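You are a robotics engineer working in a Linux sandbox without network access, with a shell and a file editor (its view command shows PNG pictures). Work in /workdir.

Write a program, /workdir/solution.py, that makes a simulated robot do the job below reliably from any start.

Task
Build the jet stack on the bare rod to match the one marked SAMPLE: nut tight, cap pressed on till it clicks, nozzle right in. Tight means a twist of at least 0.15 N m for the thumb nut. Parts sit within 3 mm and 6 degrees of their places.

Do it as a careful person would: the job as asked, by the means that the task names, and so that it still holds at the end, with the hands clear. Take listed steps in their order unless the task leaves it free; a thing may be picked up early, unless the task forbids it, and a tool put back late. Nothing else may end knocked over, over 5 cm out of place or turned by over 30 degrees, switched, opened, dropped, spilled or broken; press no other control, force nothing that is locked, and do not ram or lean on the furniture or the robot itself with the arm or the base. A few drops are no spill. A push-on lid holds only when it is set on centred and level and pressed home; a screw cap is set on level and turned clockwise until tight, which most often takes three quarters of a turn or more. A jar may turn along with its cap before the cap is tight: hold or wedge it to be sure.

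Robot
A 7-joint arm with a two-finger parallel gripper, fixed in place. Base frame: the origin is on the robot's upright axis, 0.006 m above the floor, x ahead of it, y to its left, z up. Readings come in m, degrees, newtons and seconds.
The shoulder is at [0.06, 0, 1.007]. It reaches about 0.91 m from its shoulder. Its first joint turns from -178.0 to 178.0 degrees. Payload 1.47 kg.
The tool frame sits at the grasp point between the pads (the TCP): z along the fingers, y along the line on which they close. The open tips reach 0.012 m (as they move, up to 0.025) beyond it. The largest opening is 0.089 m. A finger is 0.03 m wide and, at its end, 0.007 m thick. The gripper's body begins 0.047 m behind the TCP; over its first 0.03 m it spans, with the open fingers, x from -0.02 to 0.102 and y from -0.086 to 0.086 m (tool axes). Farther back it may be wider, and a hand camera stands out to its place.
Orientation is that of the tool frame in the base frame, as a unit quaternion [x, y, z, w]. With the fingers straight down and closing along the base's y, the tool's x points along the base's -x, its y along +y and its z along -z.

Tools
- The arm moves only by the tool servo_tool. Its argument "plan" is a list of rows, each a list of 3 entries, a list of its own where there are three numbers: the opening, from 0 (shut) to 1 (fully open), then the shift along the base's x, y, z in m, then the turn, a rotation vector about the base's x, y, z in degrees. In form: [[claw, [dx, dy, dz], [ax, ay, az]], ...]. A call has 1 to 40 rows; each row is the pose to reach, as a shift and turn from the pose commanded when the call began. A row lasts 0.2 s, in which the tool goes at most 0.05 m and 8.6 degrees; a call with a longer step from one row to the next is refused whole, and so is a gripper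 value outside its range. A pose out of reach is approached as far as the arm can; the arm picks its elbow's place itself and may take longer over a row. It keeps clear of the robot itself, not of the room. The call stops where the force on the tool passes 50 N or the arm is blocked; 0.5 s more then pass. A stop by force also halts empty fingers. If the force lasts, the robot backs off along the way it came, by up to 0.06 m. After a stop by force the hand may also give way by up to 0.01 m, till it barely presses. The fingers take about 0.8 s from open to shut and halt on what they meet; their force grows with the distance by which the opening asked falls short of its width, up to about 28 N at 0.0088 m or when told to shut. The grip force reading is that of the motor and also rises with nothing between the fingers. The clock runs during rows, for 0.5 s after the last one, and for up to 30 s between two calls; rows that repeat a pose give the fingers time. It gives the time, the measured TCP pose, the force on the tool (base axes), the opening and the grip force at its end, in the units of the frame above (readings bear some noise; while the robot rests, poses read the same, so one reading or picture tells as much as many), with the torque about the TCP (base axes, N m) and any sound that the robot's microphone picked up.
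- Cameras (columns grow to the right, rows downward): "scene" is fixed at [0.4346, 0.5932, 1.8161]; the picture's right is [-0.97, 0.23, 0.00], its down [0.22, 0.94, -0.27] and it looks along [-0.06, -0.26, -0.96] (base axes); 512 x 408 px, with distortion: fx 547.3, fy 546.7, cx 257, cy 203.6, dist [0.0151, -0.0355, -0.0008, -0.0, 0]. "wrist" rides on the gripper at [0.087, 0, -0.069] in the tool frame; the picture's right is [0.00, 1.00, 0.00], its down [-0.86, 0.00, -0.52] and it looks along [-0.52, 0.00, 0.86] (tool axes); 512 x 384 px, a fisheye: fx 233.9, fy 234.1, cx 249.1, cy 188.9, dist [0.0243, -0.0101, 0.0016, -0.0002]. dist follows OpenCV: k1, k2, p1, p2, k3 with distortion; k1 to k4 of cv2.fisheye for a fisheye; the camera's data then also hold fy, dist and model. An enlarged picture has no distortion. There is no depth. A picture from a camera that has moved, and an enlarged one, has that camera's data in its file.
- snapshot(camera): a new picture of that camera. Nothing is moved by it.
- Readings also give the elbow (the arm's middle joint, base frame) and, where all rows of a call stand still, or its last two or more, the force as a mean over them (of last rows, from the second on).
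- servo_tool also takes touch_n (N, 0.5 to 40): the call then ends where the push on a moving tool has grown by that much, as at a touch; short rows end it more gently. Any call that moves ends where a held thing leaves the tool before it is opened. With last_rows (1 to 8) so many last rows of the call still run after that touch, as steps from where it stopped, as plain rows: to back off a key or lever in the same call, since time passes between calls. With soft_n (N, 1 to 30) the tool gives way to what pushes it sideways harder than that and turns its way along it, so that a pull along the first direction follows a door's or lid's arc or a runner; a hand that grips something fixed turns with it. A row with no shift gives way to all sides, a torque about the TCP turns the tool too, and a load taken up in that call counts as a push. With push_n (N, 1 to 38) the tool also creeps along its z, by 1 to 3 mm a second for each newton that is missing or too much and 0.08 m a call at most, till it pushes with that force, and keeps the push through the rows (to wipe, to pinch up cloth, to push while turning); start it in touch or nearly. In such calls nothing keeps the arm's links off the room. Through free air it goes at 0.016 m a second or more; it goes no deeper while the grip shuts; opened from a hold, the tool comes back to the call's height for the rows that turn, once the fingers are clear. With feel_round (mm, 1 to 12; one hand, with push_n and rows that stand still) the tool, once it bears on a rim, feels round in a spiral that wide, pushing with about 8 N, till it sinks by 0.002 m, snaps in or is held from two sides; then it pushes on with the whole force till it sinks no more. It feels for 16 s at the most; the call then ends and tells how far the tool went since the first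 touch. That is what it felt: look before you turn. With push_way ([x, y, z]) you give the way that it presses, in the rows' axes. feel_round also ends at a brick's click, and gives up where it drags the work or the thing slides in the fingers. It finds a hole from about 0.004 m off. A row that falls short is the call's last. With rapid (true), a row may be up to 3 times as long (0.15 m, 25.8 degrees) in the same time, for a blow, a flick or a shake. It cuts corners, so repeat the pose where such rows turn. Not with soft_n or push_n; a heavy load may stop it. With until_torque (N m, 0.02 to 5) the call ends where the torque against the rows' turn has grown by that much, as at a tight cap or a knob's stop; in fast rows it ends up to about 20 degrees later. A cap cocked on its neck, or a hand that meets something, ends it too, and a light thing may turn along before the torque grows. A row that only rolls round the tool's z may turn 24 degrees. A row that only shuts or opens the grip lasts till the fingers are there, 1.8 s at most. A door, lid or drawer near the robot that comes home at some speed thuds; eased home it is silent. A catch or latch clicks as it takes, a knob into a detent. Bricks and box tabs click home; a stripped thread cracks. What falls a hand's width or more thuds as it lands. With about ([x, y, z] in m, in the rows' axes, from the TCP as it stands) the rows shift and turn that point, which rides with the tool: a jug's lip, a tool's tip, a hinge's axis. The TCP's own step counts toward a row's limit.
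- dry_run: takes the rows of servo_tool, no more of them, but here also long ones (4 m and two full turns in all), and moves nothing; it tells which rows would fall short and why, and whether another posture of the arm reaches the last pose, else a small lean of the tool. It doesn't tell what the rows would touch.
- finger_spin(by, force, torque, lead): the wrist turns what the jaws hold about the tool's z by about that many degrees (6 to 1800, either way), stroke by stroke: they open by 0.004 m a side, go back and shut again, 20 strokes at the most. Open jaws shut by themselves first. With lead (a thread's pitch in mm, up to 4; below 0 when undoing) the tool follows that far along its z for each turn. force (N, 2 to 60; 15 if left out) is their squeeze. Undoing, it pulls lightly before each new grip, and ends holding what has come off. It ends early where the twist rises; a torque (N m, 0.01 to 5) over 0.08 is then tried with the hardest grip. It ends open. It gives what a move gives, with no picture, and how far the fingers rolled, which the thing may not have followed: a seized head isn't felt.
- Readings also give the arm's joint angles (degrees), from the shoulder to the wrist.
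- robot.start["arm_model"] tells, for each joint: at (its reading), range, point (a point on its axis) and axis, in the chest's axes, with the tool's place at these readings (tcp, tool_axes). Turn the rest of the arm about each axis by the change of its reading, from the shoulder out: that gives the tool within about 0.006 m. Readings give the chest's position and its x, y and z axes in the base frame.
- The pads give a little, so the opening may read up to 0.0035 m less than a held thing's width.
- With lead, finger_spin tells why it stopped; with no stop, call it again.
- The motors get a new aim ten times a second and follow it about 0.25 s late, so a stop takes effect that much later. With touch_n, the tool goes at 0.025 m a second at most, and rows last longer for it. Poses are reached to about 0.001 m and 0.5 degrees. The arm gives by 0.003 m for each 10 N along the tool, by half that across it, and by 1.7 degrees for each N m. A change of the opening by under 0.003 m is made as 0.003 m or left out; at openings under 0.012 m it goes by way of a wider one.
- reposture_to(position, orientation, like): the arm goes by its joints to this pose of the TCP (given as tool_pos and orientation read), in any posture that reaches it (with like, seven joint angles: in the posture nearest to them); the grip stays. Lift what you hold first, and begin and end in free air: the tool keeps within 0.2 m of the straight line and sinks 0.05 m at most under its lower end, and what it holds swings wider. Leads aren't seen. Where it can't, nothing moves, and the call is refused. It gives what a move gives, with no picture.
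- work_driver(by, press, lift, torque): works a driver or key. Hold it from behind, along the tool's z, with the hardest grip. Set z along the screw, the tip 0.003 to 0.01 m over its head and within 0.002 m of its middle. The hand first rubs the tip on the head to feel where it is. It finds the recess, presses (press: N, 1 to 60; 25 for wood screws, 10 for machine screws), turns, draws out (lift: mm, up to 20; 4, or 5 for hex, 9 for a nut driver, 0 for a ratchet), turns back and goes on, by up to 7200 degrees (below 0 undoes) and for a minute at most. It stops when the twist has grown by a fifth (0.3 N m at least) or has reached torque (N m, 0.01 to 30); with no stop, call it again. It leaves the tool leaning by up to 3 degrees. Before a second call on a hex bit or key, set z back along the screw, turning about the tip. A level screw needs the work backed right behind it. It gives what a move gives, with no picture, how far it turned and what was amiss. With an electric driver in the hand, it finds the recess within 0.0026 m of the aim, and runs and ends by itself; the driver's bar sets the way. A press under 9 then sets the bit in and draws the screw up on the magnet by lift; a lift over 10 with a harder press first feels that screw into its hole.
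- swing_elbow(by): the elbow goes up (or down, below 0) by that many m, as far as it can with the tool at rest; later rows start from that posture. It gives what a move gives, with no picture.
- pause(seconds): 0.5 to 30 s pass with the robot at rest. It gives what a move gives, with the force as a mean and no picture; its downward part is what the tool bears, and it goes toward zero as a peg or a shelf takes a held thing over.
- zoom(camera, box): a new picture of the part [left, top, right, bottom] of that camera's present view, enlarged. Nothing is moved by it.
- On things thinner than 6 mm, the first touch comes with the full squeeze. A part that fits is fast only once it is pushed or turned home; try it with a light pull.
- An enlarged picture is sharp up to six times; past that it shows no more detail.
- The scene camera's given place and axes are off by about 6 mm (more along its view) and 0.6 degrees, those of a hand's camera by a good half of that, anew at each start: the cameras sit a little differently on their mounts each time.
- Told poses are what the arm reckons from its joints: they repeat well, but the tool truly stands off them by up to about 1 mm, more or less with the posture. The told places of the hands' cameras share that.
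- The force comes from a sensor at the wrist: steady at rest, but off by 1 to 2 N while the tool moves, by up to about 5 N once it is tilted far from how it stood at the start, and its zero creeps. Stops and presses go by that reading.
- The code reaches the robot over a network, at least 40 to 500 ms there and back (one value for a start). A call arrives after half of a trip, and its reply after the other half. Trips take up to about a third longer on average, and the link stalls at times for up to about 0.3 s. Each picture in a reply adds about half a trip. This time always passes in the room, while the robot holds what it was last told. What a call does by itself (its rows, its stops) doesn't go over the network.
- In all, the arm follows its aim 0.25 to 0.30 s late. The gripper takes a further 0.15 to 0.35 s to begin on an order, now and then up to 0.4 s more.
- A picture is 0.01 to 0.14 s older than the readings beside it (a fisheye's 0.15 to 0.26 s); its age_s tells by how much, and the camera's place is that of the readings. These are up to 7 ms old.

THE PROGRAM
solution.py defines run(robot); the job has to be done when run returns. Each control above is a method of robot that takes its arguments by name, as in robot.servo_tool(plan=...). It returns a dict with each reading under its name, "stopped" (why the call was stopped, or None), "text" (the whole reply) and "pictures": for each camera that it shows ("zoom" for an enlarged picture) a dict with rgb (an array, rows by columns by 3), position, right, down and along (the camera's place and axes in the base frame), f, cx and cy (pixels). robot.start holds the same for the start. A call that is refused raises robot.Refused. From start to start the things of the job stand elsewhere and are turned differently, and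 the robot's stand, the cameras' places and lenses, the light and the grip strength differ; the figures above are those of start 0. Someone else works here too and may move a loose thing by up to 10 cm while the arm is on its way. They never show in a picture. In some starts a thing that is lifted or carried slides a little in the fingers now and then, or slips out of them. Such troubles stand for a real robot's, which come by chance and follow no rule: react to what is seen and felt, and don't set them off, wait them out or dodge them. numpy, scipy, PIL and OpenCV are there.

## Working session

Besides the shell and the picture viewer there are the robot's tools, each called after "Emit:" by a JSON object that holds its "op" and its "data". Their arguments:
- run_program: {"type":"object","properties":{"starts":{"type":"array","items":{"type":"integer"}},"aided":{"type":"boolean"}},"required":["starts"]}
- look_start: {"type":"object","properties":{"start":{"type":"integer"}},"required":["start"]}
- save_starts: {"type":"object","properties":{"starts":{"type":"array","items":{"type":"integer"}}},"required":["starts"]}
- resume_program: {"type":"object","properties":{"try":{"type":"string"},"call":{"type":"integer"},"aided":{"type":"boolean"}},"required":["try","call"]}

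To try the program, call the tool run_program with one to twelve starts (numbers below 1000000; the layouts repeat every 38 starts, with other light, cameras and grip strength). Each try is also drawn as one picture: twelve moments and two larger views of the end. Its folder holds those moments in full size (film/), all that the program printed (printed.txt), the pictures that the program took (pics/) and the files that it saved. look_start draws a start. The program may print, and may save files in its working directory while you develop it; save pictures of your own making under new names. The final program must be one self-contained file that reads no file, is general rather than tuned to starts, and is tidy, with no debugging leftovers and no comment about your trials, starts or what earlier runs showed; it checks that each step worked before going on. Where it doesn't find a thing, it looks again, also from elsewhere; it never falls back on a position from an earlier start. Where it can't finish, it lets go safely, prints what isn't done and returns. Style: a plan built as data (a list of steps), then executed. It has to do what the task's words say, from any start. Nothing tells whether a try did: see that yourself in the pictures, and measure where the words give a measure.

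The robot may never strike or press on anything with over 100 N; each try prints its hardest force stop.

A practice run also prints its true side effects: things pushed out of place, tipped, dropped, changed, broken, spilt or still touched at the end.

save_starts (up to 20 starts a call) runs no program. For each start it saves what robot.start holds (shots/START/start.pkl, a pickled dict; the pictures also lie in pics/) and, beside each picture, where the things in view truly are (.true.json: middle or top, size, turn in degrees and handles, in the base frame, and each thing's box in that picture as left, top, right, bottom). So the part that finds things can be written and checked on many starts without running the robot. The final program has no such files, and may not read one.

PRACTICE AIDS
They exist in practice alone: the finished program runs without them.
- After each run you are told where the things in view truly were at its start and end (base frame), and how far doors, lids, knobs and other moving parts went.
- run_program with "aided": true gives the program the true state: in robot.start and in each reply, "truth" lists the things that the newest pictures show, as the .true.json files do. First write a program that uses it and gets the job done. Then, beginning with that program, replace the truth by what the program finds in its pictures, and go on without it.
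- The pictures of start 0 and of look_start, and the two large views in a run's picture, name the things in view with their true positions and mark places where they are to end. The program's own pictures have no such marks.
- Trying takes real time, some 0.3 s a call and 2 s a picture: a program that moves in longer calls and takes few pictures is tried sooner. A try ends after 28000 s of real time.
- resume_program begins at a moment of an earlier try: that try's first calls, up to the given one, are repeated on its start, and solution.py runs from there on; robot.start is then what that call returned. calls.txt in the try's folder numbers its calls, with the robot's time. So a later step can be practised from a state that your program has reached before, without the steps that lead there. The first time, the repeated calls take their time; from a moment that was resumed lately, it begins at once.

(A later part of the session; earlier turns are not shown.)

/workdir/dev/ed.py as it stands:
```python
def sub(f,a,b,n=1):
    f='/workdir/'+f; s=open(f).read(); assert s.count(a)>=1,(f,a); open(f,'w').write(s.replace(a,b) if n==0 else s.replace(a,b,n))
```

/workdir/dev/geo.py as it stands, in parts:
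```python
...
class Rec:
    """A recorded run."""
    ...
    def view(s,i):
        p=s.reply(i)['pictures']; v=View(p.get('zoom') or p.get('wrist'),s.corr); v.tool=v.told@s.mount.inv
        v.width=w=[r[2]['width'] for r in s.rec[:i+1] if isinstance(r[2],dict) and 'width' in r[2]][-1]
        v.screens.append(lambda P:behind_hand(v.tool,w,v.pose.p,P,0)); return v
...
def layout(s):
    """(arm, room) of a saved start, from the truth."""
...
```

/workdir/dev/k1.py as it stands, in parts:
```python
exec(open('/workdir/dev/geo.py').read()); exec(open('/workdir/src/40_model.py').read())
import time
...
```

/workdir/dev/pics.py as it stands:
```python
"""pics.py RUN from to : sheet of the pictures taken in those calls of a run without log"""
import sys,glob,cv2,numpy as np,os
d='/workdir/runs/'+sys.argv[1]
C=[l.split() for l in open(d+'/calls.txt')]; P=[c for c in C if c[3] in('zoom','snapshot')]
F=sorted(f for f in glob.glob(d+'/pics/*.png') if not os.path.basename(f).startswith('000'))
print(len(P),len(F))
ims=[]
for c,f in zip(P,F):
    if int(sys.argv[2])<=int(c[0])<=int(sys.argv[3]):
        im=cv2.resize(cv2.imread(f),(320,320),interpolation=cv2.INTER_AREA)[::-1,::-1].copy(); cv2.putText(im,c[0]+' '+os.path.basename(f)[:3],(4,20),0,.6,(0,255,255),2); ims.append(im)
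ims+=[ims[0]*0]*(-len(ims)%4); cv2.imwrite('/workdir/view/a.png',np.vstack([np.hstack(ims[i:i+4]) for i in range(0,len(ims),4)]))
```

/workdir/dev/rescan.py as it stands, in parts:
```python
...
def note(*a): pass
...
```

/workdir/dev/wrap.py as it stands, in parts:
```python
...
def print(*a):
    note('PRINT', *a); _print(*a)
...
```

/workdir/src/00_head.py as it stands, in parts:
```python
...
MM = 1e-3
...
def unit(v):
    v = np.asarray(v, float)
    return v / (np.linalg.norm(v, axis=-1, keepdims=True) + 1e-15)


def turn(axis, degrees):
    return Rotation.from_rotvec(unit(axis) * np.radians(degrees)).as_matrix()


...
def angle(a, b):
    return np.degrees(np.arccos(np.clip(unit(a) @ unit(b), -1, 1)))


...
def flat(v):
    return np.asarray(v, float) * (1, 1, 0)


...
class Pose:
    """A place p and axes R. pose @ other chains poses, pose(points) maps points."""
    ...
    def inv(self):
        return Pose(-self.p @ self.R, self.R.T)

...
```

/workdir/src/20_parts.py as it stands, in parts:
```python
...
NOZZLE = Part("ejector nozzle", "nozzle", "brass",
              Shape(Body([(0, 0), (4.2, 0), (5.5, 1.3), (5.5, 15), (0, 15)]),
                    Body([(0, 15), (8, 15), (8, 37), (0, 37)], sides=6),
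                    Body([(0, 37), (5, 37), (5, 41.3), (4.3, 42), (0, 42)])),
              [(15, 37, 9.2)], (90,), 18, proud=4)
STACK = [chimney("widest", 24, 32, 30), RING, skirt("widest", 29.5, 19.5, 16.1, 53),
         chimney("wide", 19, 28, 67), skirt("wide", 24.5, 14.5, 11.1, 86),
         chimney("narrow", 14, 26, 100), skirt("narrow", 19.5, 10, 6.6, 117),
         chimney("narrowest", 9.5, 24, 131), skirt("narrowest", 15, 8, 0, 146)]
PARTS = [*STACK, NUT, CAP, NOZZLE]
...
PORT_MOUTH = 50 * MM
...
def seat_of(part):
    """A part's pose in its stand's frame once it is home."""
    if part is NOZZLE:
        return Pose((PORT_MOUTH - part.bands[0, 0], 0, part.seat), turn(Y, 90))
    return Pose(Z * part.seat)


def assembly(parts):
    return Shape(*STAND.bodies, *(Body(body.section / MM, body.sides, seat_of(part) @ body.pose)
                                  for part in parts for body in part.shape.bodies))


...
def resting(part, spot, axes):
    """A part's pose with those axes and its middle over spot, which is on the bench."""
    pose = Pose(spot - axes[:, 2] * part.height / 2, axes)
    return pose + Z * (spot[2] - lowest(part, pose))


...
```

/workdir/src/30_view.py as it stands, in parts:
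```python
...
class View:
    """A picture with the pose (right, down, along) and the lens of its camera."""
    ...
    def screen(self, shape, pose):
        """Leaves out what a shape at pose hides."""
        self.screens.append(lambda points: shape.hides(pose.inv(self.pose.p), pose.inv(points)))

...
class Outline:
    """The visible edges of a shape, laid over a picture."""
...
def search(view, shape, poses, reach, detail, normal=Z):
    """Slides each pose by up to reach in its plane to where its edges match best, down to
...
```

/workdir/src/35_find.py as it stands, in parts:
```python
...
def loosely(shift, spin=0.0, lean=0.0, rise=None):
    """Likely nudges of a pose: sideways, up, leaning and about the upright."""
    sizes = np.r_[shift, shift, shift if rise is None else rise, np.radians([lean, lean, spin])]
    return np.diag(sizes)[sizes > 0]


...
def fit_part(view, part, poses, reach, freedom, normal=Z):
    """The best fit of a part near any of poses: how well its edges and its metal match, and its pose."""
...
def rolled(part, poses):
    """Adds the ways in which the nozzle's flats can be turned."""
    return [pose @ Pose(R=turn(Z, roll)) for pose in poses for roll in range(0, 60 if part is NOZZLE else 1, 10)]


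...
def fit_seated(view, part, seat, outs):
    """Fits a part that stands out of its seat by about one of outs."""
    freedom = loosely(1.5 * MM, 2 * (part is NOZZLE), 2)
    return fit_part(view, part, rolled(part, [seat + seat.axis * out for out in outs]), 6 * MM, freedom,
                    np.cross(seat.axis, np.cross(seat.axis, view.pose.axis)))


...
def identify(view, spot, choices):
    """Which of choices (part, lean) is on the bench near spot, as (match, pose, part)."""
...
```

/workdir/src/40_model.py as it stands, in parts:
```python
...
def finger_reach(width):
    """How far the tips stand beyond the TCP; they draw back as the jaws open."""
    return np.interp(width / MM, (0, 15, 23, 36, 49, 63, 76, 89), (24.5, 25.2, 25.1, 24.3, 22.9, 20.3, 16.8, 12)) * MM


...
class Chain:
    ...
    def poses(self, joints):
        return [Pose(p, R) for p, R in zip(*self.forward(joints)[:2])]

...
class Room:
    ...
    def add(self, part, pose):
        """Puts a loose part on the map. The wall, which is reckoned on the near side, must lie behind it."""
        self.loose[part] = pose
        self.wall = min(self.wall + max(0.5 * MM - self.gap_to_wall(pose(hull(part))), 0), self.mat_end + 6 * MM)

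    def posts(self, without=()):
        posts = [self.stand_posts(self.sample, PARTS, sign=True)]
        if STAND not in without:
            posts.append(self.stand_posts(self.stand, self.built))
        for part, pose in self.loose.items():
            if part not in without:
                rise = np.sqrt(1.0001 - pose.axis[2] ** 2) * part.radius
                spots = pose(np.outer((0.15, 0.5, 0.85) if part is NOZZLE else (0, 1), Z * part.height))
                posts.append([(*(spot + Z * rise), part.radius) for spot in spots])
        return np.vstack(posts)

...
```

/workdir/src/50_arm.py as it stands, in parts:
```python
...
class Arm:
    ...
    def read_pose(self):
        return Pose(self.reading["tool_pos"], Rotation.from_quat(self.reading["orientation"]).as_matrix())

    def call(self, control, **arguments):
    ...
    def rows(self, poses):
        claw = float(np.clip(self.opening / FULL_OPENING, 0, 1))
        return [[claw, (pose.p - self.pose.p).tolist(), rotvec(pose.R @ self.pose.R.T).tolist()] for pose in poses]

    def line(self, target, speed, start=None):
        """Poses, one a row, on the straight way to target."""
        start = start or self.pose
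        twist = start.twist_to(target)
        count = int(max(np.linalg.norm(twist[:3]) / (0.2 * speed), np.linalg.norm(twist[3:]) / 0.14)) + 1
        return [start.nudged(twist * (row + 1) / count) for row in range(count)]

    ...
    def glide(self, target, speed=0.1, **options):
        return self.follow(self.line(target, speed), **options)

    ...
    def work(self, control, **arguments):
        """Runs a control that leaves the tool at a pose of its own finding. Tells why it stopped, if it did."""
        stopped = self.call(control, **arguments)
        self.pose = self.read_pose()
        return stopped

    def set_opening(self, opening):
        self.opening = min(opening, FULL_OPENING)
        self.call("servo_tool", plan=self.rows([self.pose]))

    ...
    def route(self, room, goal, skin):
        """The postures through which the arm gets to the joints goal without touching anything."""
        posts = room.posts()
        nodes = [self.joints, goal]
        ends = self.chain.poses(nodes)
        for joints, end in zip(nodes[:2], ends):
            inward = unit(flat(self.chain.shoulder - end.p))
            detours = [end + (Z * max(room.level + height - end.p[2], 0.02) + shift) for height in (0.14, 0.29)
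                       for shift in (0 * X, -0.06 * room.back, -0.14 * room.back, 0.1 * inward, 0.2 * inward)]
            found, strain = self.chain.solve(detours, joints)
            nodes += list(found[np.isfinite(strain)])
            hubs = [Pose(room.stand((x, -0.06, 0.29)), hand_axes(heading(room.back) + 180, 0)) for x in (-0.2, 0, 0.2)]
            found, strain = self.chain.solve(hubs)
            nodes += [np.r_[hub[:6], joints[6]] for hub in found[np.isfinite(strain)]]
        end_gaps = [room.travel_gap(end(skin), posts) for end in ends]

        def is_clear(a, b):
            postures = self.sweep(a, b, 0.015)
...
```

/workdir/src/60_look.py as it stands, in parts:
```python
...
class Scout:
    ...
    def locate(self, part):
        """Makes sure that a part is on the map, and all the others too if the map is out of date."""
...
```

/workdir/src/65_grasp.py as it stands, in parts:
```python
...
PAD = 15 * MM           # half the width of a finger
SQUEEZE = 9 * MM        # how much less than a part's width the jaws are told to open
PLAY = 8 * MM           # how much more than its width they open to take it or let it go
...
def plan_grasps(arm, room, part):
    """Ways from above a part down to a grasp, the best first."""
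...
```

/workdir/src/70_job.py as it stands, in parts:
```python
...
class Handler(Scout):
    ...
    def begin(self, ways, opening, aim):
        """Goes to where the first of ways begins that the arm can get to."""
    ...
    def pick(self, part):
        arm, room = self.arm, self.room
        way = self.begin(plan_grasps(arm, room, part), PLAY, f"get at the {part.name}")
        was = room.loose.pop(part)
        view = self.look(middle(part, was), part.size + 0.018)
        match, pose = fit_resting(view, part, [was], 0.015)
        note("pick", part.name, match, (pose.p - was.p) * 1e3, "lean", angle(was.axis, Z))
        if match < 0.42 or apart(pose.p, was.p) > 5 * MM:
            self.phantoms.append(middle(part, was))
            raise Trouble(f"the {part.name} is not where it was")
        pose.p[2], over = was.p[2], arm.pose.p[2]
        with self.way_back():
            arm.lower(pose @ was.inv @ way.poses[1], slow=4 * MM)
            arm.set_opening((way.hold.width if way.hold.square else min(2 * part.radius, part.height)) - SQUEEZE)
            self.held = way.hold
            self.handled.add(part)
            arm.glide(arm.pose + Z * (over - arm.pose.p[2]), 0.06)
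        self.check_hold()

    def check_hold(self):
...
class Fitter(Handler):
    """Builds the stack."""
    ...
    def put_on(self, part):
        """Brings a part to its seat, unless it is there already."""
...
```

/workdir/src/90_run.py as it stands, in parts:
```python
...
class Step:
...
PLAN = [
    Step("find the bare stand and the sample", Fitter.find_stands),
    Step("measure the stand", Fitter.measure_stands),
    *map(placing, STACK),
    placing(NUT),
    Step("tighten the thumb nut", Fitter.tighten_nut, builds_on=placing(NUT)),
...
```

```bash
cd /workdir && cat > /tmp/a.py <<'E'
import glob,re,numpy as np
n=0
for d in sorted(glob.glob('/workdir/runs/0[23]*')):
    k=int(d[14:17])
    if k not in (26,27,28,32,33,35): continue
    L=open(d+'/log.txt').read().splitlines(); ctx=''
    for i,l in enumerate(L):
        if l.startswith(('pick','stand')): ctx=l.split()[0]
        m=re.match(r'held ([a-z ]+) ([\d.]+) shift \[(.*)\] turn \[(.*)\] w (.*)',l)
        if m:
            s=np.array(m[3].split(),float); t=np.array(m[4].split(),float); n+=1
            if np.linalg.norm(s)>1.8 or (np.linalg.norm(t)>3 and 'nozzle' not in m[1]): print(d[14:],ctx,m[1],m[2],s.round(1),t.round(0),m[5])
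            ctx='offer'
print(n)
E
python /tmp/a.py; cat > /tmp/b.py <<'E'
exec(open('/workdir/dev/geo.py').read())
r=Rec('035_start62'); i=99
prev=r.rec[97][2]; P=r.stand.inv(np.array(prev['tool_pos'])+np.array([p[1] for p in r.rec[i][1]['plan']]))*1e3; print(P.round()[-6:])
arm,room=layout(24)
for k,p in enumerate(PARTS):
    room.built=PARTS[:k]; w=plan_grasps(arm,room,p)[0]; h=w.hold; a,b,rad=p.bands[0]
    x,_,z=h.pose(np.outer(np.linspace(a,b,200),Z)).T; tip=finger_reach(h.width); on=(np.abs(x)<PAD)&(z<tip); zs=np.linspace(a,b,200)[on]*1e3
    print(p.name,'tilt',h.tilt,'covered %.1f..%.1f'%(zs.min(),zs.max()),'x %.1f..%.1f'%(x[on].min()*1e3,x[on].max()*1e3),'depth %.1f'%((tip-z[on].min())*1e3)); del room.loose[p]
E
OMP_NUM_THREADS=1 python /tmp/b.py
```

```text
026_start10 offer wide skirt 0.8032 [-1.8  0.1 -4. ] [-0.  1.  1.] 48.8
026_start10 pick thumb nut 0.5409 [-1.5 -0.   1.4] [-0. -0. -0.] 21.6
026_start19 offer wide chimney 0.7119 [ 2.1 -0.   3.8] [ 0.  1. -0.] 37.5
026_start19 stand narrow skirt 0.7557 [0.  0.  2.4] [-0.  0.  0.] 38.9
026_start19 pick thumb nut 0.5387 [-0.9 -0.1  1.6] [-0.  0.  0.] 21.6
026_start27 pick thumb nut 0.521 [-1.8  0.3  1.4] [-0.  0. -0.] 21.6
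027_start14 pick widest chimney 0.6936 [3.7 0.5 7.2] [-0.  1.  1.] 47.5
027_start14 pick wide skirt 0.7596 [-1.3  0.2 -1.4] [-0.  0.  0.] 48.7
027_start16 pick ejector nozzle 0.6288 [ 0.2 -0.  -2.1] [-1.  0.  0.] 18.4
027_start18 offer wide chimney 0.6916 [ 0.9 -0.   1.9] [ 0. -2.  0.] 37.4
027_start20 pick cold cap 0.7841 [-0.2  0.1  2.4] [ 0.  0. -0.] 27.3
027_start21 pick wide skirt 0.738 [2.9 0.4 1.8] [-0. -0.  0.] 48.8
027_start21 offer narrow skirt 0.7669 [ 0.2 -0.  -1.8] [ 0. -0. -0.] 38.7
027_start21 stand cold cap 0.84 [0.2 0.  3.3] [-0. -0. -0.] 27.6
027_start21 pick ejector nozzle 0.6817 [ 1.4  0.3 -1.7] [ 0. -0. -0.] 18.5
027_start24 stand narrow chimney 0.7032 [ 0.6 -0.  -2.4] [-0. -2. -0.] 27.9
027_start24 pick narrow skirt 0.7132 [ 0.4 -0.3  3.4] [ 1.  0. -0.] 38.8
028_start21 offer narrow skirt 0.7734 [ 0.2  0.  -0.6] [-1. -5. -1.] 38.7
028_start21 stand narrowest skirt 0.819 [ 0.2 -0.  -6.6] [-0. -0. -0.] 30.0
028_start21 pick ejector nozzle 0.6323 [ 1.6 -0.6  1.6] [43.  1. -5.] 17.2
028_start21 pick ejector nozzle 0.6556 [ 1.5 -0.5  1.3] [43.  0. -5.] 17.2
028_start21 pick ejector nozzle 0.6758 [ 1.1  0.4 -1.5] [ 0. -0. -0.] 18.5
028_start23 stand narrow skirt 0.7594 [ 0.3 -0.   3.3] [ 0.  0. -0.] 38.7
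028_start23 stand narrowest skirt 0.8051 [-0.1 -0.  -2.3] [ 0. -0.  0.] 30.0
028_start31 stand narrow chimney 0.6926 [ 1.7 -0.   1.6] [ 0.  3. -0.] 28.1
028_start31 stand narrow skirt 0.782 [-0.1 -0.   2.5] [ 0.  0. -0.] 38.9
028_start33 stand narrow skirt 0.7758 [3.1 0.1 2.3] [-1. -3. -1.] 38.7
028_start33 pick ejector nozzle 0.6364 [ 0.2  0.1 -2.4] [-0. -1.  0.] 18.5
028_start34 offer narrowest skirt 0.7539 [-1.4 -0.  -1.9] [ 1. -2.  0.] 29.6
028_start36 pick thumb nut 0.5141 [-0.6 -0.5  5.3] [ 0. -0.  0.] 22.1
028_start37 pick wide chimney 0.6899 [-0.9 -0.2 -1.6] [ 0. -0. -0.] 37.6
028_start37 pick wide skirt 0.8014 [-1.5 -0.3 -1. ] [ 0. -0. -0.] 48.8
028_start37 pick thumb nut 0.5364 [-0.4 -0.  -2. ] [-0. -0. -0.] 22.0
028_start37 pick cold cap 0.7959 [ 0.3 -0.1 -2.1] [-0.  0.  0.] 27.6
028_start37 pick ejector nozzle 0.6267 [-0.2  0.  -2.9] [58.  0. -9.] 18.4
032_start46 pick wide skirt 0.8063 [ 1.3 -0.2  1.9] [ 0. -0. -0.] 48.9
032_start47 stand splash ring 0.5915 [ 5.5 -0.1  4.3] [-0.  6. -0.] 58.4
032_start48 pick thumb nut 0.4901 [-1.5 -0.2  1.6] [-0.  0. -0.] 21.6
032_start48 stand thumb nut 0.4789 [ 1.7  0.  -1.7] [ 0. -0. -0.] 21.6
032_start49 stand splash ring 0.7496 [ 5.5 -0.   5.2] [0. 3. 0.] 58.3
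032_start50 stand narrowest skirt 0.807 [-0.7 -0.   0. ] [ 0. -4.  0.] 29.9
032_start50 pick thumb nut 0.5325 [-1.6 -0.1  1.8] [ 0. -0.  0.] 21.9
032_start51 stand splash ring 0.5352 [ 3.1 -0.8  2.8] [-0.  4. -0.] 58.3
032_start51 pick thumb nut 0.489 [-1.6 -0.2  2. ] [-0. -0. -0.] 21.9
032_start52 pick thumb nut 0.5897 [-1.5  0.   1.4] [ 0. -0.  0.] 21.8
032_start56 stand thumb nut 0.5068 [ 1.5 -0.1 -1.4] [-0. -0.  0.] 22.0
032_start56 pick ejector nozzle 0.6183 [-0.2  0.1 -2.3] [ 1. -0. -0.] 18.5
033_start59 pick wide skirt 0.7698 [ 0.3 -0.1  0.1] [-0. -3. -0.] 48.5
035_start68 stand widest chimney 0.5824 [2.3 0.  0.8] [0. 6. 0.] 47.5
035_start68 pick thumb nut 0.5043 [-1.7 -0.   2. ] [-0.  0.  0.] 21.5
035_start71 pick wide chimney 0.7334 [ 3.  -0.4 10. ] [ 0. -0. -0.] 37.5
035_start71 offer narrowest skirt 0.8069 [ 0.7 -0.  -2.6] [-0.  0.  0.] 30.1
1324
[[ 46.  24. 255.]
 [ 20.  13. 273.]
 [ -4.  -0. 290.]
 [ -4.   1. 259.]
 [ -4.  -0. 227.]
 [ -4.  -0. 227.]]
widest chimney tilt 33 covered 15.1..32.0 x -7.8..1.4 depth 14.2
splash ring tilt 39 covered 3.4..10.0 x 7.9..12.0 depth 5.2
widest skirt tilt 39 covered 3.7..9.0 x 8.2..11.5 depth 4.1
wide chimney tilt 29 covered 11.3..28.0 x -3.8..4.3 depth 14.7
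wide skirt tilt 33 covered 3.2..9.0 x 8.5..11.7 depth 4.9
narrow chimney tilt 29 covered 9.1..26.0 x -0.2..8.0 depth 14.8
narrow skirt tilt 0 covered 1.4..9.0 x 3.7..3.7 depth 7.6
narrowest chimney tilt 0 covered 8.2..24.0 x -0.0..0.0 depth 15.8
narrowest skirt tilt 20 covered 2.5..9.0 x 9.5..11.7 depth 6.2
thumb nut tilt 0 covered 3.0..13.0 x -0.0..0.0 depth 11.8
cold cap tilt 0 covered 1.4..13.0 x -0.0..0.0 depth 11.7
ejector nozzle tilt 8 covered 16.4..37.0 x -15.0..5.4 depth 4.5
```

```bash
cd /workdir && cat > dev/x_hair.py <<'E'
# dev: holds a skirt by a hair to see how it leaves the fingers
def _hair(f):
    global SQUEEZE
    arm, room = f.arm, f.room
    f.locate(STACK[0])
    def truth(part):
        for r in arm.robot.rec[::-1]:
            for t in (isinstance(r[2], dict) and r[2].get('truth')) or []:
                if t['name'] == part.name: return np.array(t['centre']), t['tilt']
    for k in (2, 4):
        part = STACK[k]; room.built = STACK[:k]; dz, step = 5.0, 0.5
        for trial in range(26):
            sq = (9, 3.5)[trial % 2] * MM
            c, tilt = truth(part)
            if tilt > 5 or abs(c[2] - room.level - 0.01) > 0.005: note('HAIR over', c, tilt); break
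            room.loose[part] = resting(part, flat(c) + Z * room.level, np.eye(3))
            way = f.begin(plan_grasps(arm, room, part), PLAY, 'x'); top = arm.pose
            arm.glide(way.poses[1] + Z * dz * MM, 0.05)
            arm.set_opening(way.hold.width - sq); F = arm.reading['finger_force']; c1 = truth(part)[0]
            state = 'held' if arm.is_gripping else 'missed'
            try: arm.glide(arm.pose + Z * 0.03, 0.12); arm.call('pause', seconds=3)
            except Trouble: pass
            arm.call('pause', seconds=1)
            if state == 'held' and not arm.is_gripping: state = 'POP'
            d = (truth(part)[0] - c) * 1e3
            note('HAIR', part.name, 'sq', sq * 1e3, 'dz', dz, 'F', F, state, 'along y %.0f' % (d @ top.R[:, 1]), 'flat %.0f' % np.hypot(*d[:2]), 'up %.0f' % d[2])
            if state == 'held': arm.work('servo_tool', plan=arm.rows(arm.line(way.poses[1] + Z * (dz + 0.5) * MM, 0.05)))
            arm.set_opening(way.hold.width + PLAY); arm.glide(top)
            if state != 'held': step = 0.2
            if trial % 2 or step > 0.3: dz += {'held': step, 'missed': -step, 'POP': 0}[state]
PLAN[2:] = [Step('hair', _hair, attempts=1)]
E
python dev/build.py dev/x_hair.py
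```

```text
1930 lines
```

Emit:
{"op": "run_program", "data": {"starts": [72], "aided": true}}

```text
start 72: the program ran to its end; ended at 806 s after 485 calls; force stops 0; side effects: none; picture: runs/036_start72/film.png
truly, at the start (base frame, m): splash ring middle [0.265, 0.4, 0.744], turned 21.0 degrees; widest chimney middle [0.184, 0.532, 0.755], turned 82.0 degrees; widest skirt middle [0.511, 0.189, 0.749], turned -45.0 degrees; wide chimney middle [0.582, 0.235, 0.753], turned -122.0 degrees; wide skirt middle [0.344, 0.283, 0.749], turned 168.0 degrees; narrow chimney middle [0.391, 0.163, 0.752], turned -15.0 degrees; narrow skirt middle [0.601, 0.029, 0.749], turned 85.0 degrees; narrowest chimney middle [0.456, 0.149, 0.751], turned 140.0 degrees; narrowest skirt middle [0.427, 0.101, 0.746], turned 24.0 degrees; ejector nozzle middle [0.594, 0.156, 0.747], turned -15.0 degrees; thumb nut middle [0.81, 0.025, 0.746], turned -136.0 degrees; cold cap middle [0.699, 0.132, 0.746], turned -16.0 degrees
truly, at the end (base frame, m): splash ring middle [0.265, 0.4, 0.744], turned 21.0 degrees; widest chimney middle [0.184, 0.532, 0.755], turned 82.0 degrees; widest skirt middle [0.507, 0.189, 0.749], turned -48.0 degrees; wide chimney middle [0.582, 0.235, 0.753], turned -122.0 degrees; wide skirt middle [0.359, 0.289, 0.749], turned 167.0 degrees; narrow chimney middle [0.391, 0.163, 0.752], turned -15.0 degrees; narrow skirt middle [0.601, 0.029, 0.749], turned 85.0 degrees; narrowest chimney middle [0.395, 0.207, 0.751], turned 144.0 degrees; narrowest skirt middle [0.427, 0.101, 0.746], turned 24.0 degrees; ejector nozzle middle [0.594, 0.156, 0.747], turned -15.0 degrees; thumb nut middle [0.81, 0.025, 0.746], turned -136.0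 degrees; cold cap middle [0.699, 0.132, 0.746], turned -16.0 degrees
The stack is built: nut tight, cap clicked on, nozzle right in.
```

```bash
cd /workdir && grep -h HAIR runs/036*/log.txt | cut -c6- | sed 's/ skirt//; s/along //' | paste - - | cut -c1-150
```

```text
widest sq 9.0 dz 5.0 F 21.0 held y -1 flat 1 up 31	widest sq 3.5 dz 5.5 F 18.3 held y -1 flat 1 up 30
widest sq 9.0 dz 6.0 F 21.7 held y -1 flat 1 up 29	widest sq 3.5 dz 6.5 F 18.1 held y 0 flat 0 up 30
widest sq 9.0 dz 7.0 F 21.9 held y -1 flat 1 up 30	widest sq 3.5 dz 7.5 F 1.0 missed y -1 flat 1 up 0
widest sq 9.0 dz 7.3 F 0.7 missed y 1 flat 1 up 0	widest sq 3.5 dz 7.3 F 0.1 missed y 0 flat 0 up 0
widest sq 9.0 dz 7.1 F 0.7 missed y 0 flat 0 up 0	widest sq 3.5 dz 7.1 F 0.0 missed y 0 flat 0 up 0
widest sq 9.0 dz 6.9 F 0.4 missed y 0 flat 0 up 0	widest sq 3.5 dz 6.9 F 0.1 missed y 0 flat 0 up 0
widest sq 9.0 dz 6.7 F 1.1 missed y 0 flat 0 up 0	widest sq 3.5 dz 6.7 F 0.0 missed y 0 flat 0 up 0
widest sq 9.0 dz 6.5 F 0.3 missed y 0 flat 0 up 0	widest sq 3.5 dz 6.5 F 0.1 missed y 0 flat 0 up 0
widest sq 9.0 dz 6.3 F 0.3 missed y 0 flat 0 up 0	widest sq 3.5 dz 6.3 F 0.0 missed y 0 flat 0 up 0
widest sq 9.0 dz 6.1 F 1.1 missed y 0 flat 0 up 0	widest sq 3.5 dz 6.1 F 0.1 missed y 0 flat 0 up 0
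widest sq 9.0 dz 5.9 F 1.2 missed y 0 flat 0 up 0	widest sq 3.5 dz 5.9 F 0.1 missed y 0 flat 0 up 0
widest sq 9.0 dz 5.7 F 0.1 missed y 1 flat 1 up 0	widest sq 3.5 dz 5.7 F 0.0 missed y 0 flat 0 up 0
widest sq 9.0 dz 5.5 F 1.4 missed y 1 flat 1 up 0	widest sq 3.5 dz 5.5 F 0.1 missed y 0 flat 0 up 0
wide sq 9.0 dz 5.0 F 1.2 missed y 1 flat 1 up 0	wide sq 3.5 dz 5.0 F 0.5 missed y 1 flat 1 up 0
wide sq 9.0 dz 4.8 F 1.8 missed y 1 flat 1 up 0	wide sq 3.5 dz 4.8 F 0.2 missed y 1 flat 1 up 0
wide sq 9.0 dz 4.6 F 1.0 missed y 1 flat 1 up 0	wide sq 3.5 dz 4.6 F 1.9 missed y 1 flat 1 up 0
wide sq 9.0 dz 4.4 F 0.1 missed y 2 flat 2 up 0	wide sq 3.5 dz 4.4 F 18.8 held y 0 flat 0 up 30
wide sq 9.0 dz 4.6 F 27.9 held y 1 flat 1 up 30	wide sq 3.5 dz 4.6 F 19.2 held y 1 flat 1 up 30
wide sq 9.0 dz 4.8 F 27.9 held y 0 flat 0 up 31	wide sq 3.5 dz 4.8 F 18.4 held y 0 flat 0 up 30
wide sq 9.0 dz 5.0 F 21.0 held y 0 flat 0 up 30	wide sq 3.5 dz 5.0 F 18.4 held y -1 flat 1 up 30
wide sq 9.0 dz 5.2 F 22.1 held y 0 flat 0 up 30	wide sq 3.5 dz 5.2 F 17.9 POP y 4 flat 4 up 0
wide sq 9.0 dz 5.2 F 15.2 POP y 5 flat 5 up 0	wide sq 3.5 dz 5.2 F 17.4 held y 0 flat 0 up 29
wide sq 9.0 dz 5.4 F 28.0 held y -1 flat 1 up 31	wide sq 3.5 dz 5.4 F 17.4 POP y -2 flat 2 up 0
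wide sq 9.0 dz 5.4 F 21.9 held y 0 flat 0 up 30	wide sq 3.5 dz 5.4 F 18.2 held y 1 flat 1 up 30
wide sq 9.0 dz 5.6 F 24.4 held y -1 flat 1 up 31	wide sq 3.5 dz 5.6 F 17.7 held y 1 flat 1 up 30
wide sq 9.0 dz 5.8 F 22.1 held y 0 flat 0 up 30	wide sq 3.5 dz 5.8 F 17.6 held y 0 flat 0 up 30
```

```bash
cd /workdir && cat > /tmp/e.py <<'E'
exec(open('/workdir/dev/ed.py').read())
sub('src/35_find.py','''    """Fits a part that stands out of its seat by about one of outs."""
    freedom = loosely(1.5 * MM, 2 * (part is NOZZLE), 2)
    return fit_part(view, part, rolled(part, [seat + seat.axis * out for out in outs]), 6 * MM, freedom,
                    np.cross(seat.axis, np.cross(seat.axis, view.pose.axis)))
''','''    """Fits a part that stands out of its seat by about one of outs. The farther out, the more the nozzle droops."""
    droops = np.interp(outs, (0, 6 * MM, 12 * MM), (3, 6, 15)) * (part is NOZZLE)
    poses = [seat @ Pose(Z * out, turn(Y, droop)) for out, droop in zip(outs, droops)]
    return fit_part(view, part, rolled(part, poses), 6 * MM, loosely(1.5 * MM, 2 * (part is NOZZLE), 2),
                    np.cross(seat.axis, np.cross(seat.axis, view.pose.axis)))
''')
E
python /tmp/e.py; ls runs/034_start68/pics | sed -n 3,4p; cat > /tmp/a.py <<'E'
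exec(open('/workdir/dev/geo.py').read())
import json
r=Rec('035_start68'); seat=r.stand@seat_of(NOZZLE); ims=[]
def note(*a): pass
for n in (387,390,393,414,417,421,427):
    f=f'/workdir/runs/034_start68/pics/{n}_zoom'; p=json.load(open(f+'.json')); p['rgb']=np.array(Image.open(f+'.png').convert('RGB'))
    v=View(p,r.corr); v.screen(assembly(PARTS[:-1]),r.stand)
    m,pose=fit_seated(v,NOZZLE,seat,np.arange(0,31,6)*MM); print(n,round(m,2),seat.inv(pose.p)*1e3,angle(pose.axis,seat.axis).round(1),end=' | ')
    m,pose,_=identify(v,r.stand((.07,0,0)),[(NOZZLE,l) for l in range(8,180,11)]); print(round(m,2),seat.inv(pose.p)*1e3,angle(pose.axis,seat.axis).round(1),Outline(v,NOZZLE.shape,pose).share.round(2))
E
OMP_NUM_THREADS=1 python /tmp/a.py
```

```text
000_wrist.json
000_wrist.png
387 0.64 [-0.23 -0.12  7.72] 8.1 | 0.46 [-0.47  1.15  5.34] 15.4 0.83
390 0.68 [-0.18  0.05  7.41] 8.5 | 0.56 [-0.74 -0.05  5.96] 16.5 0.82
393 0.62 [-0.64 -0.28  7.94] 8.0 | 0.46 [6.11 4.33 2.95] 8.1 0.82
414 0.68 [ 0.01 -0.11 10.53] 15.8 | 0.47 [-0.45 -5.47 10.14] 19.1 0.87
417 0.62 [-0.48 -0.15 10.81] 15.9 | 0.45 [-6.36 -0.85 11.26] 31.5 0.88
421 0.53 [ 0.07  1.28 10.58] 15.6 | 0.49 [ 6.16 -1.45 10.43] 8.5 0.82
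427 0.46 [-0.55  1.18 10.31] 15.2 | 0.39 [ 6.2  -2.13 10.07] 9.9 0.78
```

```bash
cd /workdir && awk '$1>268 && $1<337 {printf "%s:%.1f:%s ", $1,$2-t,substr($4,1,2)} {t=$2}' runs/034_start62/calls.txt; echo; grep -h "'heard': 'snap'" runs/0[23]*/log.txt | sed -E "s/.*'push_n': ([0-9]+).* F \[ *([-0-9.]+) +([-0-9.]+) +([-0-9.]+) *\].*/\1 \4/" | sort -n | tail -4 | tr '\n' ';'; cat > solution.py <<'E'
def run(robot):
    r = robot.start
    print(r["stopped"], r.get("heard"), r["wrist_force"])
E
```

```text
269:0.3:zo 270:2.2:se 271:1.3:pa 272:0.2:zo 273:2.2:se 274:3.9:se 275:60.0:fi 276:60.6:fi 277:43.4:fi 278:1.7:se 279:1.2:pa 280:0.2:zo 281:3.2:se 282:1.2:pa 283:0.3:zo 284:1.2:se 285:3.4:se 286:1.4:se 287:1.8:se 288:1.2:pa 289:0.2:zo 290:3.0:se 291:1.3:pa 292:0.2:zo 293:1.3:zo 294:1.1:se 295:4.4:se 296:1.0:se 297:1.5:se 298:2.0:se 299:1.2:pa 300:0.2:zo 301:1.8:se 302:1.2:pa 303:0.2:zo 304:2.1:se 305:4.7:se 306:2.0:se 307:2.0:se 308:2.0:se 309:1.9:se 310:3.0:se 311:1.4:se 312:1.2:pa 313:0.2:zo 314:3.5:se 315:1.2:pa 316:0.2:zo 317:1.2:se 318:3.4:se 319:2.0:se 320:1.7:se 321:1.3:pa 322:0.2:zo 323:3.2:se 324:1.0:se 325:3.8:se 326:1.4:se 327:1.5:se 328:3.5:se 329:1.2:pa 330:0.2:sn 331:0.6:zo 332:4.7:se 333:1.2:pa 334:0.3:zo 335:1.2:se 336:3.4:se 
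32 32.5;32 32.6;32 32.6;32 33.;
```

Emit:
{"op": "resume_program", "data": {"try": "034_start62", "call": 309}}

```text
start 62: the program ran to its end; ended at 728 s after 0 calls; force stops 0; side effects: js hood is still touched; picture: runs/037_start62/film.png
truly, at the start (base frame, m): splash ring middle [0.265, 0.562, 0.746], turned -42.0 degrees; widest chimney middle [0.194, 0.51, 0.757], turned -50.0 degrees; widest skirt middle [0.63, -0.036, 0.751], turned -145.0 degrees; wide chimney middle [0.337, 0.196, 0.755], turned -119.0 degrees; wide skirt middle [0.386, 0.051, 0.751], turned 62.0 degrees; narrow chimney middle [0.177, 0.396, 0.754], turned -175.0 degrees; narrow skirt middle [0.689, 0.043, 0.751], turned 88.0 degrees; narrowest chimney middle [0.375, 0.358, 0.753], turned 164.0 degrees; narrowest skirt middle [0.257, 0.259, 0.748], turned 85.0 degrees; ejector nozzle middle [0.559, 0.066, 0.749], turned -22.0 degrees; thumb nut middle [0.486, -0.054, 0.748], turned -114.0 degrees; cold cap middle [0.472, 0.042, 0.748], turned -155.0 degrees
truly, at the end (base frame, m): splash ring middle [0.451, 0.221, 0.776], turned -86.0 degrees; widest skirt middle [0.451, 0.221, 0.804], turned -120.0 degrees; wide skirt middle [0.451, 0.221, 0.837], turned 131.0 degrees; narrow skirt middle [0.451, 0.222, 0.868], turned 118.0 degrees; narrowest skirt middle [0.451, 0.221, 0.894], turned 102.0 degrees; ejector nozzle middle [0.559, 0.066, 0.749], turned -22.0 degrees; thumb nut middle [0.451, 0.221, 0.908], turned -50.0 degrees; cold cap middle [0.451, 0.221, 0.924], turned -135.0 degrees
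None snap [-14.6, -7.8, 32.7]
```

Emit:
{"op": "resume_program", "data": {"try": "034_start62", "call": 310}}

```text
start 62: the program ran to its end; ended at 731 s after 0 calls; force stops 0; side effects: none; picture: runs/038_start62/film.png
truly, at the start (base frame, m): splash ring middle [0.265, 0.562, 0.746], turned -42.0 degrees; widest chimney middle [0.194, 0.51, 0.757], turned -50.0 degrees; widest skirt middle [0.63, -0.036, 0.751], turned -145.0 degrees; wide chimney middle [0.337, 0.196, 0.755], turned -119.0 degrees; wide skirt middle [0.386, 0.051, 0.751], turned 62.0 degrees; narrow chimney middle [0.177, 0.396, 0.754], turned -175.0 degrees; narrow skirt middle [0.689, 0.043, 0.751], turned 88.0 degrees; narrowest chimney middle [0.375, 0.358, 0.753], turned 164.0 degrees; narrowest skirt middle [0.257, 0.259, 0.748], turned 85.0 degrees; ejector nozzle middle [0.559, 0.066, 0.749], turned -22.0 degrees; thumb nut middle [0.486, -0.054, 0.748], turned -114.0 degrees; cold cap middle [0.472, 0.042, 0.748], turned -155.0 degrees
truly, at the end (base frame, m): splash ring middle [0.451, 0.221, 0.776], turned -86.0 degrees; widest skirt middle [0.451, 0.221, 0.804], turned -120.0 degrees; wide skirt middle [0.451, 0.221, 0.837], turned 131.0 degrees; narrow skirt middle [0.451, 0.222, 0.868], turned 118.0 degrees; narrowest skirt middle [0.451, 0.221, 0.894], turned 102.0 degrees; ejector nozzle middle [0.559, 0.066, 0.749], turned -22.0 degrees; thumb nut middle [0.451, 0.221, 0.908], turned -50.0 degrees; cold cap middle [0.451, 0.221, 0.924], turned -135.0 degrees
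None None [-0.3, 0.0, -0.7]
```

```bash
cd /workdir && python dev/pics.py 034_start62 315 395; python - <<'E'
import glob,re,numpy as np
out=[]
for f in sorted(glob.glob('/workdir/runs/0[23]*/log.txt')):
    if int(f[14:17])<26: continue
    last=''
    for l in open(f):
        if l.startswith(('begin','STEP')): last=l[:40].strip()
        m=re.search(r'#(\d+) (\w+) (\{.*?\}).* F \[(.*?)\]',l)
        if m and 'push_n' not in l:
            F=np.array(m[4].split(),float)
            if np.linalg.norm(F)>11: out.append((round(np.linalg.norm(F)),f[14:25],m[1],m[3][:50],last))
for o in sorted(out)[::-1][:10]: print(o)
print(len(out))
E
```

```text
109 109
0
```

View /workdir/view/a.png

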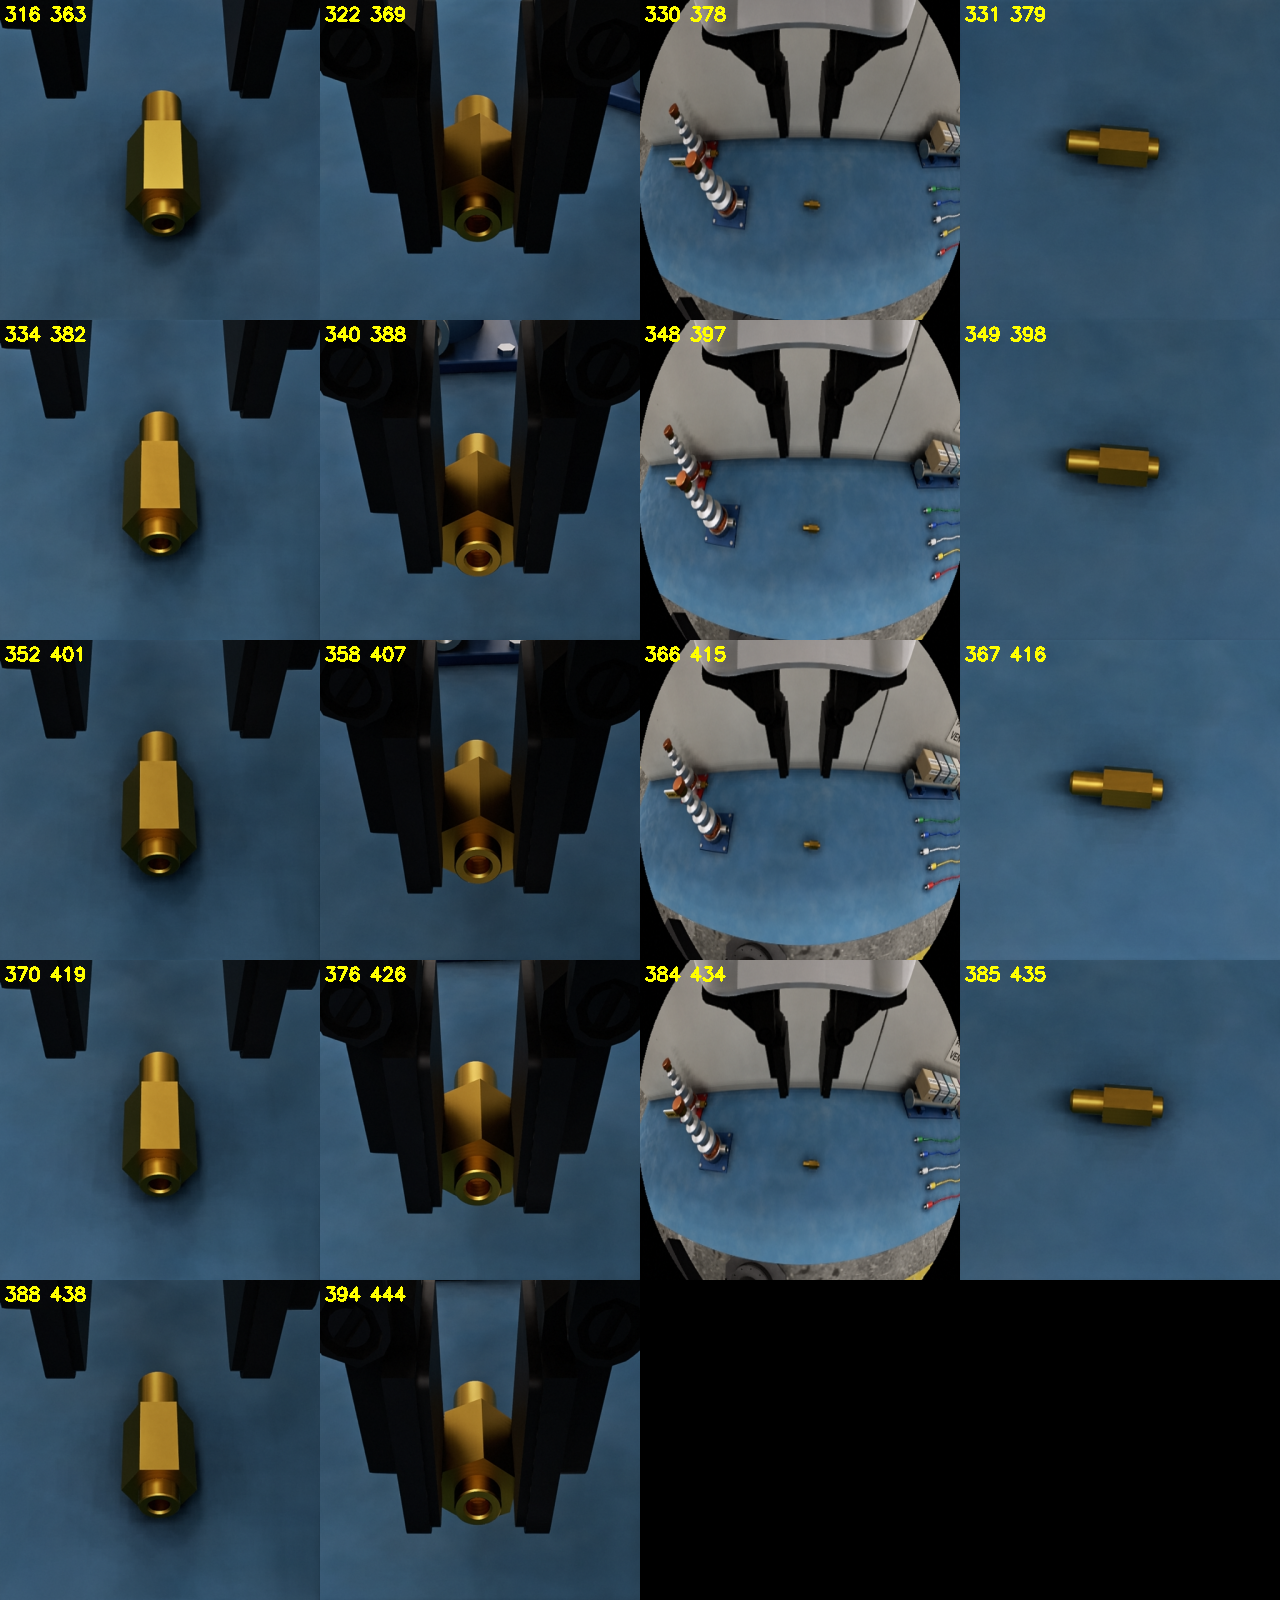

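```bash
cd /workdir && cat > /tmp/e.py <<'E'
exec(open('/workdir/dev/ed.py').read())
sub('src/40_model.py','''    def posts(self, without=()):
''','''    def out_of_port(self, tip):
        """The shift that draws the nozzle's tip clear of the port, if it is in there."""
        x, y, _ = self.stand.inv(tip)
        return self.stand.R[:, 0] * max(PORT_MOUTH + 4 * MM - x, 0) * (x > 0 and abs(y) < 0.011)

    def posts(self, without=()):
''')
sub('src/70_job.py','''            self.handled.add(part)
''','''            self.handled.add(part)
            if part is NOZZLE:
                arm.glide(arm.pose + room.out_of_port(pose.p), 0.02)
''')
sub('src/50_arm.py','''        for joints, end in zip(nodes[:2], ends):
            inward = unit(flat(self.chain.shoulder - end.p))
            detours = [end + (Z * max(room.level + height - end.p[2], 0.02) + shift) for height in (0.14, 0.29)
                       for shift in (0 * X, -0.06 * room.back, -0.14 * room.back, 0.1 * inward, 0.2 * inward)]
''','''        for joints, end, other_end in zip(nodes[:2], ends, ends[::-1]):
            inward, across = unit(flat(self.chain.shoulder - end.p)), unit(flat(other_end.p - end.p))
            shifts = 0 * X, -0.06 * room.back, -0.14 * room.back, 0.1 * inward, 0.2 * inward, 0.08 * across
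            detours = [end + (Z * max(room.level + height - end.p[2], 0.02) + shift)
                       for height in (0.14, 0.29) for shift in shifts]
''')
E
python /tmp/e.py; cat > dev/x_noz.py <<'E'
# dev: resume at the nozzle with another run's state
def _fresh(f, part):
    f.arm.pose, f.arm.opening = f.arm.read_pose(), f.arm.width
    f.room.loose = {p: v for p, v in f.room.loose.items() if p is NOZZLE}
    Fitter.put_on(f, part)
PLAN[15].action = _fresh
E
grep MARK runs/035_start62/log.txt | tr '\n' ' '; python dev/build.py dev/x_noz.py 035_start62:$(grep MARK runs/035_start62/log.txt | sed -n 4p | cut -d' ' -f2):15
```

```text
MARK 3 3 MARK 23 23 MARK 68 68 MARK 89 89 MARK 101 101 resume 035_start62 call 89
1916 lines
```

Emit:
{"op": "resume_program", "data": {"try": "034_start62", "call": 313, "aided": true}}

```text
start 62: the program ran to its end; ended at 735 s after 1 calls; force stops 0; side effects: none; picture: runs/039_start62/film.png
truly, at the start (base frame, m): splash ring middle [0.265, 0.562, 0.746], turned -42.0 degrees; widest chimney middle [0.194, 0.51, 0.757], turned -50.0 degrees; widest skirt middle [0.63, -0.036, 0.751], turned -145.0 degrees; wide chimney middle [0.337, 0.196, 0.755], turned -119.0 degrees; wide skirt middle [0.386, 0.051, 0.751], turned 62.0 degrees; narrow chimney middle [0.177, 0.396, 0.754], turned -175.0 degrees; narrow skirt middle [0.689, 0.043, 0.751], turned 88.0 degrees; narrowest chimney middle [0.375, 0.358, 0.753], turned 164.0 degrees; narrowest skirt middle [0.257, 0.259, 0.748], turned 85.0 degrees; ejector nozzle middle [0.559, 0.066, 0.749], turned -22.0 degrees; thumb nut middle [0.486, -0.054, 0.748], turned -114.0 degrees; cold cap middle [0.472, 0.042, 0.748], turned -155.0 degrees
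truly, at the end (base frame, m): splash ring middle [0.451, 0.221, 0.776], turned -86.0 degrees; widest skirt middle [0.451, 0.221, 0.804], turned -120.0 degrees; wide skirt middle [0.451, 0.221, 0.837], turned 131.0 degrees; narrow skirt middle [0.451, 0.222, 0.868], turned 118.0 degrees; narrowest skirt middle [0.451, 0.221, 0.894], turned 102.0 degrees; ejector nozzle middle [0.559, 0.066, 0.749], turned -22.0 degrees; thumb nut middle [0.451, 0.221, 0.908], turned -50.0 degrees; cold cap middle [0.451, 0.221, 0.924], turned -135.0 degrees
Traceback (most recent call last):
  File "solution.py", line 1912, in run
    try: _run(tap)
         ~~~~^^^^^
  File "solution.py", line 1833, in run
    if not carry_out(fitter, step):
           ~~~~~~~~~^^^^^^^^^^^^^^
  File "solution.py", line 1817, in carry_out
    step.action(fitter, *step.arguments)
    ~~~~~~~~~~~^^^^^^^^^^^^^^^^^^^^^^^^^
  File "solution.py", line 1848, in _fresh
    Fitter.put_on(f, part)
    ^^^^^^^^^^^^^
AttributeError: 'function' object has no attribute 'put_on'
```

```bash
cd /workdir && W=150 dev/lg 039_start62 | grep -v "^ ?\|^MARK\|^begin" | head -48
```

```text
calib [449.48 220.35 742.56] -55.486 [ 0.76 -1.7 -3.29] [-0.15 -0.24 0.19] 0
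room -0.216 0.176
STEP put the ejector nozzle in its place
PRINT Traceback (most recent call last):
 File "solution.py", line 1912, in run
 try: _run(tap)
 ~~~~^^^^^
 File "solution.py", line 1833, in run
 if not carry_out(fitter, step):
 ~~~~~~~~~^^^^^^^^^^^^^^
 File "solution.py", line 1817, in carry_out
 step.action(fitter, *step.arguments)
 ~~~~~~~~~~~^^^^^^^^^^^^^^^^^^^^^^^^^
 File "solution.py", line 1848, in _fresh
 Fitter.put_on(f, part)
 ^^^^^^^^^^^^^
AttributeError: function object has no attribute put_on

cpu 0.0052
```

```bash
cd /workdir && sed -i 's/Fitter.put_on(f, part)/f.put_on(part)/' dev/x_noz.py && python dev/build.py dev/x_noz.py 035_start62:89:15
```

```text
resume 035_start62 call 89
1916 lines
```

Emit:
{"op": "resume_program", "data": {"try": "034_start62", "call": 313, "aided": true}}

```text
start 62: the program ran to its end; ended at 792 s after 36 calls; force stops 0; side effects: none; picture: runs/040_start62/film.png
truly, at the start (base frame, m): splash ring middle [0.265, 0.562, 0.746], turned -42.0 degrees; widest chimney middle [0.194, 0.51, 0.757], turned -50.0 degrees; widest skirt middle [0.63, -0.036, 0.751], turned -145.0 degrees; wide chimney middle [0.337, 0.196, 0.755], turned -119.0 degrees; wide skirt middle [0.386, 0.051, 0.751], turned 62.0 degrees; narrow chimney middle [0.177, 0.396, 0.754], turned -175.0 degrees; narrow skirt middle [0.689, 0.043, 0.751], turned 88.0 degrees; narrowest chimney middle [0.375, 0.358, 0.753], turned 164.0 degrees; narrowest skirt middle [0.257, 0.259, 0.748], turned 85.0 degrees; ejector nozzle middle [0.559, 0.066, 0.749], turned -22.0 degrees; thumb nut middle [0.486, -0.054, 0.748], turned -114.0 degrees; cold cap middle [0.472, 0.042, 0.748], turned -155.0 degrees
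truly, at the end (base frame, m): splash ring middle [0.451, 0.221, 0.776], turned -86.0 degrees; widest chimney middle [0.451, 0.221, 0.787], turned -107.0 degrees; widest skirt middle [0.451, 0.221, 0.804], turned -120.0 degrees; wide chimney middle [0.451, 0.221, 0.822], turned -108.0 degrees; wide skirt middle [0.451, 0.221, 0.837], turned 131.0 degrees; narrow chimney middle [0.451, 0.221, 0.854], turned 165.0 degrees; narrow skirt middle [0.451, 0.222, 0.868], turned 118.0 degrees; narrowest chimney middle [0.451, 0.222, 0.884], turned 148.0 degrees; narrowest skirt middle [0.451, 0.221, 0.894], turned 102.0 degrees; ejector nozzle middle [0.483, 0.175, 0.758], turned 144.0 degrees; cold cap middle [0.451, 0.221, 0.924], turned -135.0 degrees
The stack is built: nut tight, cap clicked on, nozzle right in.
```

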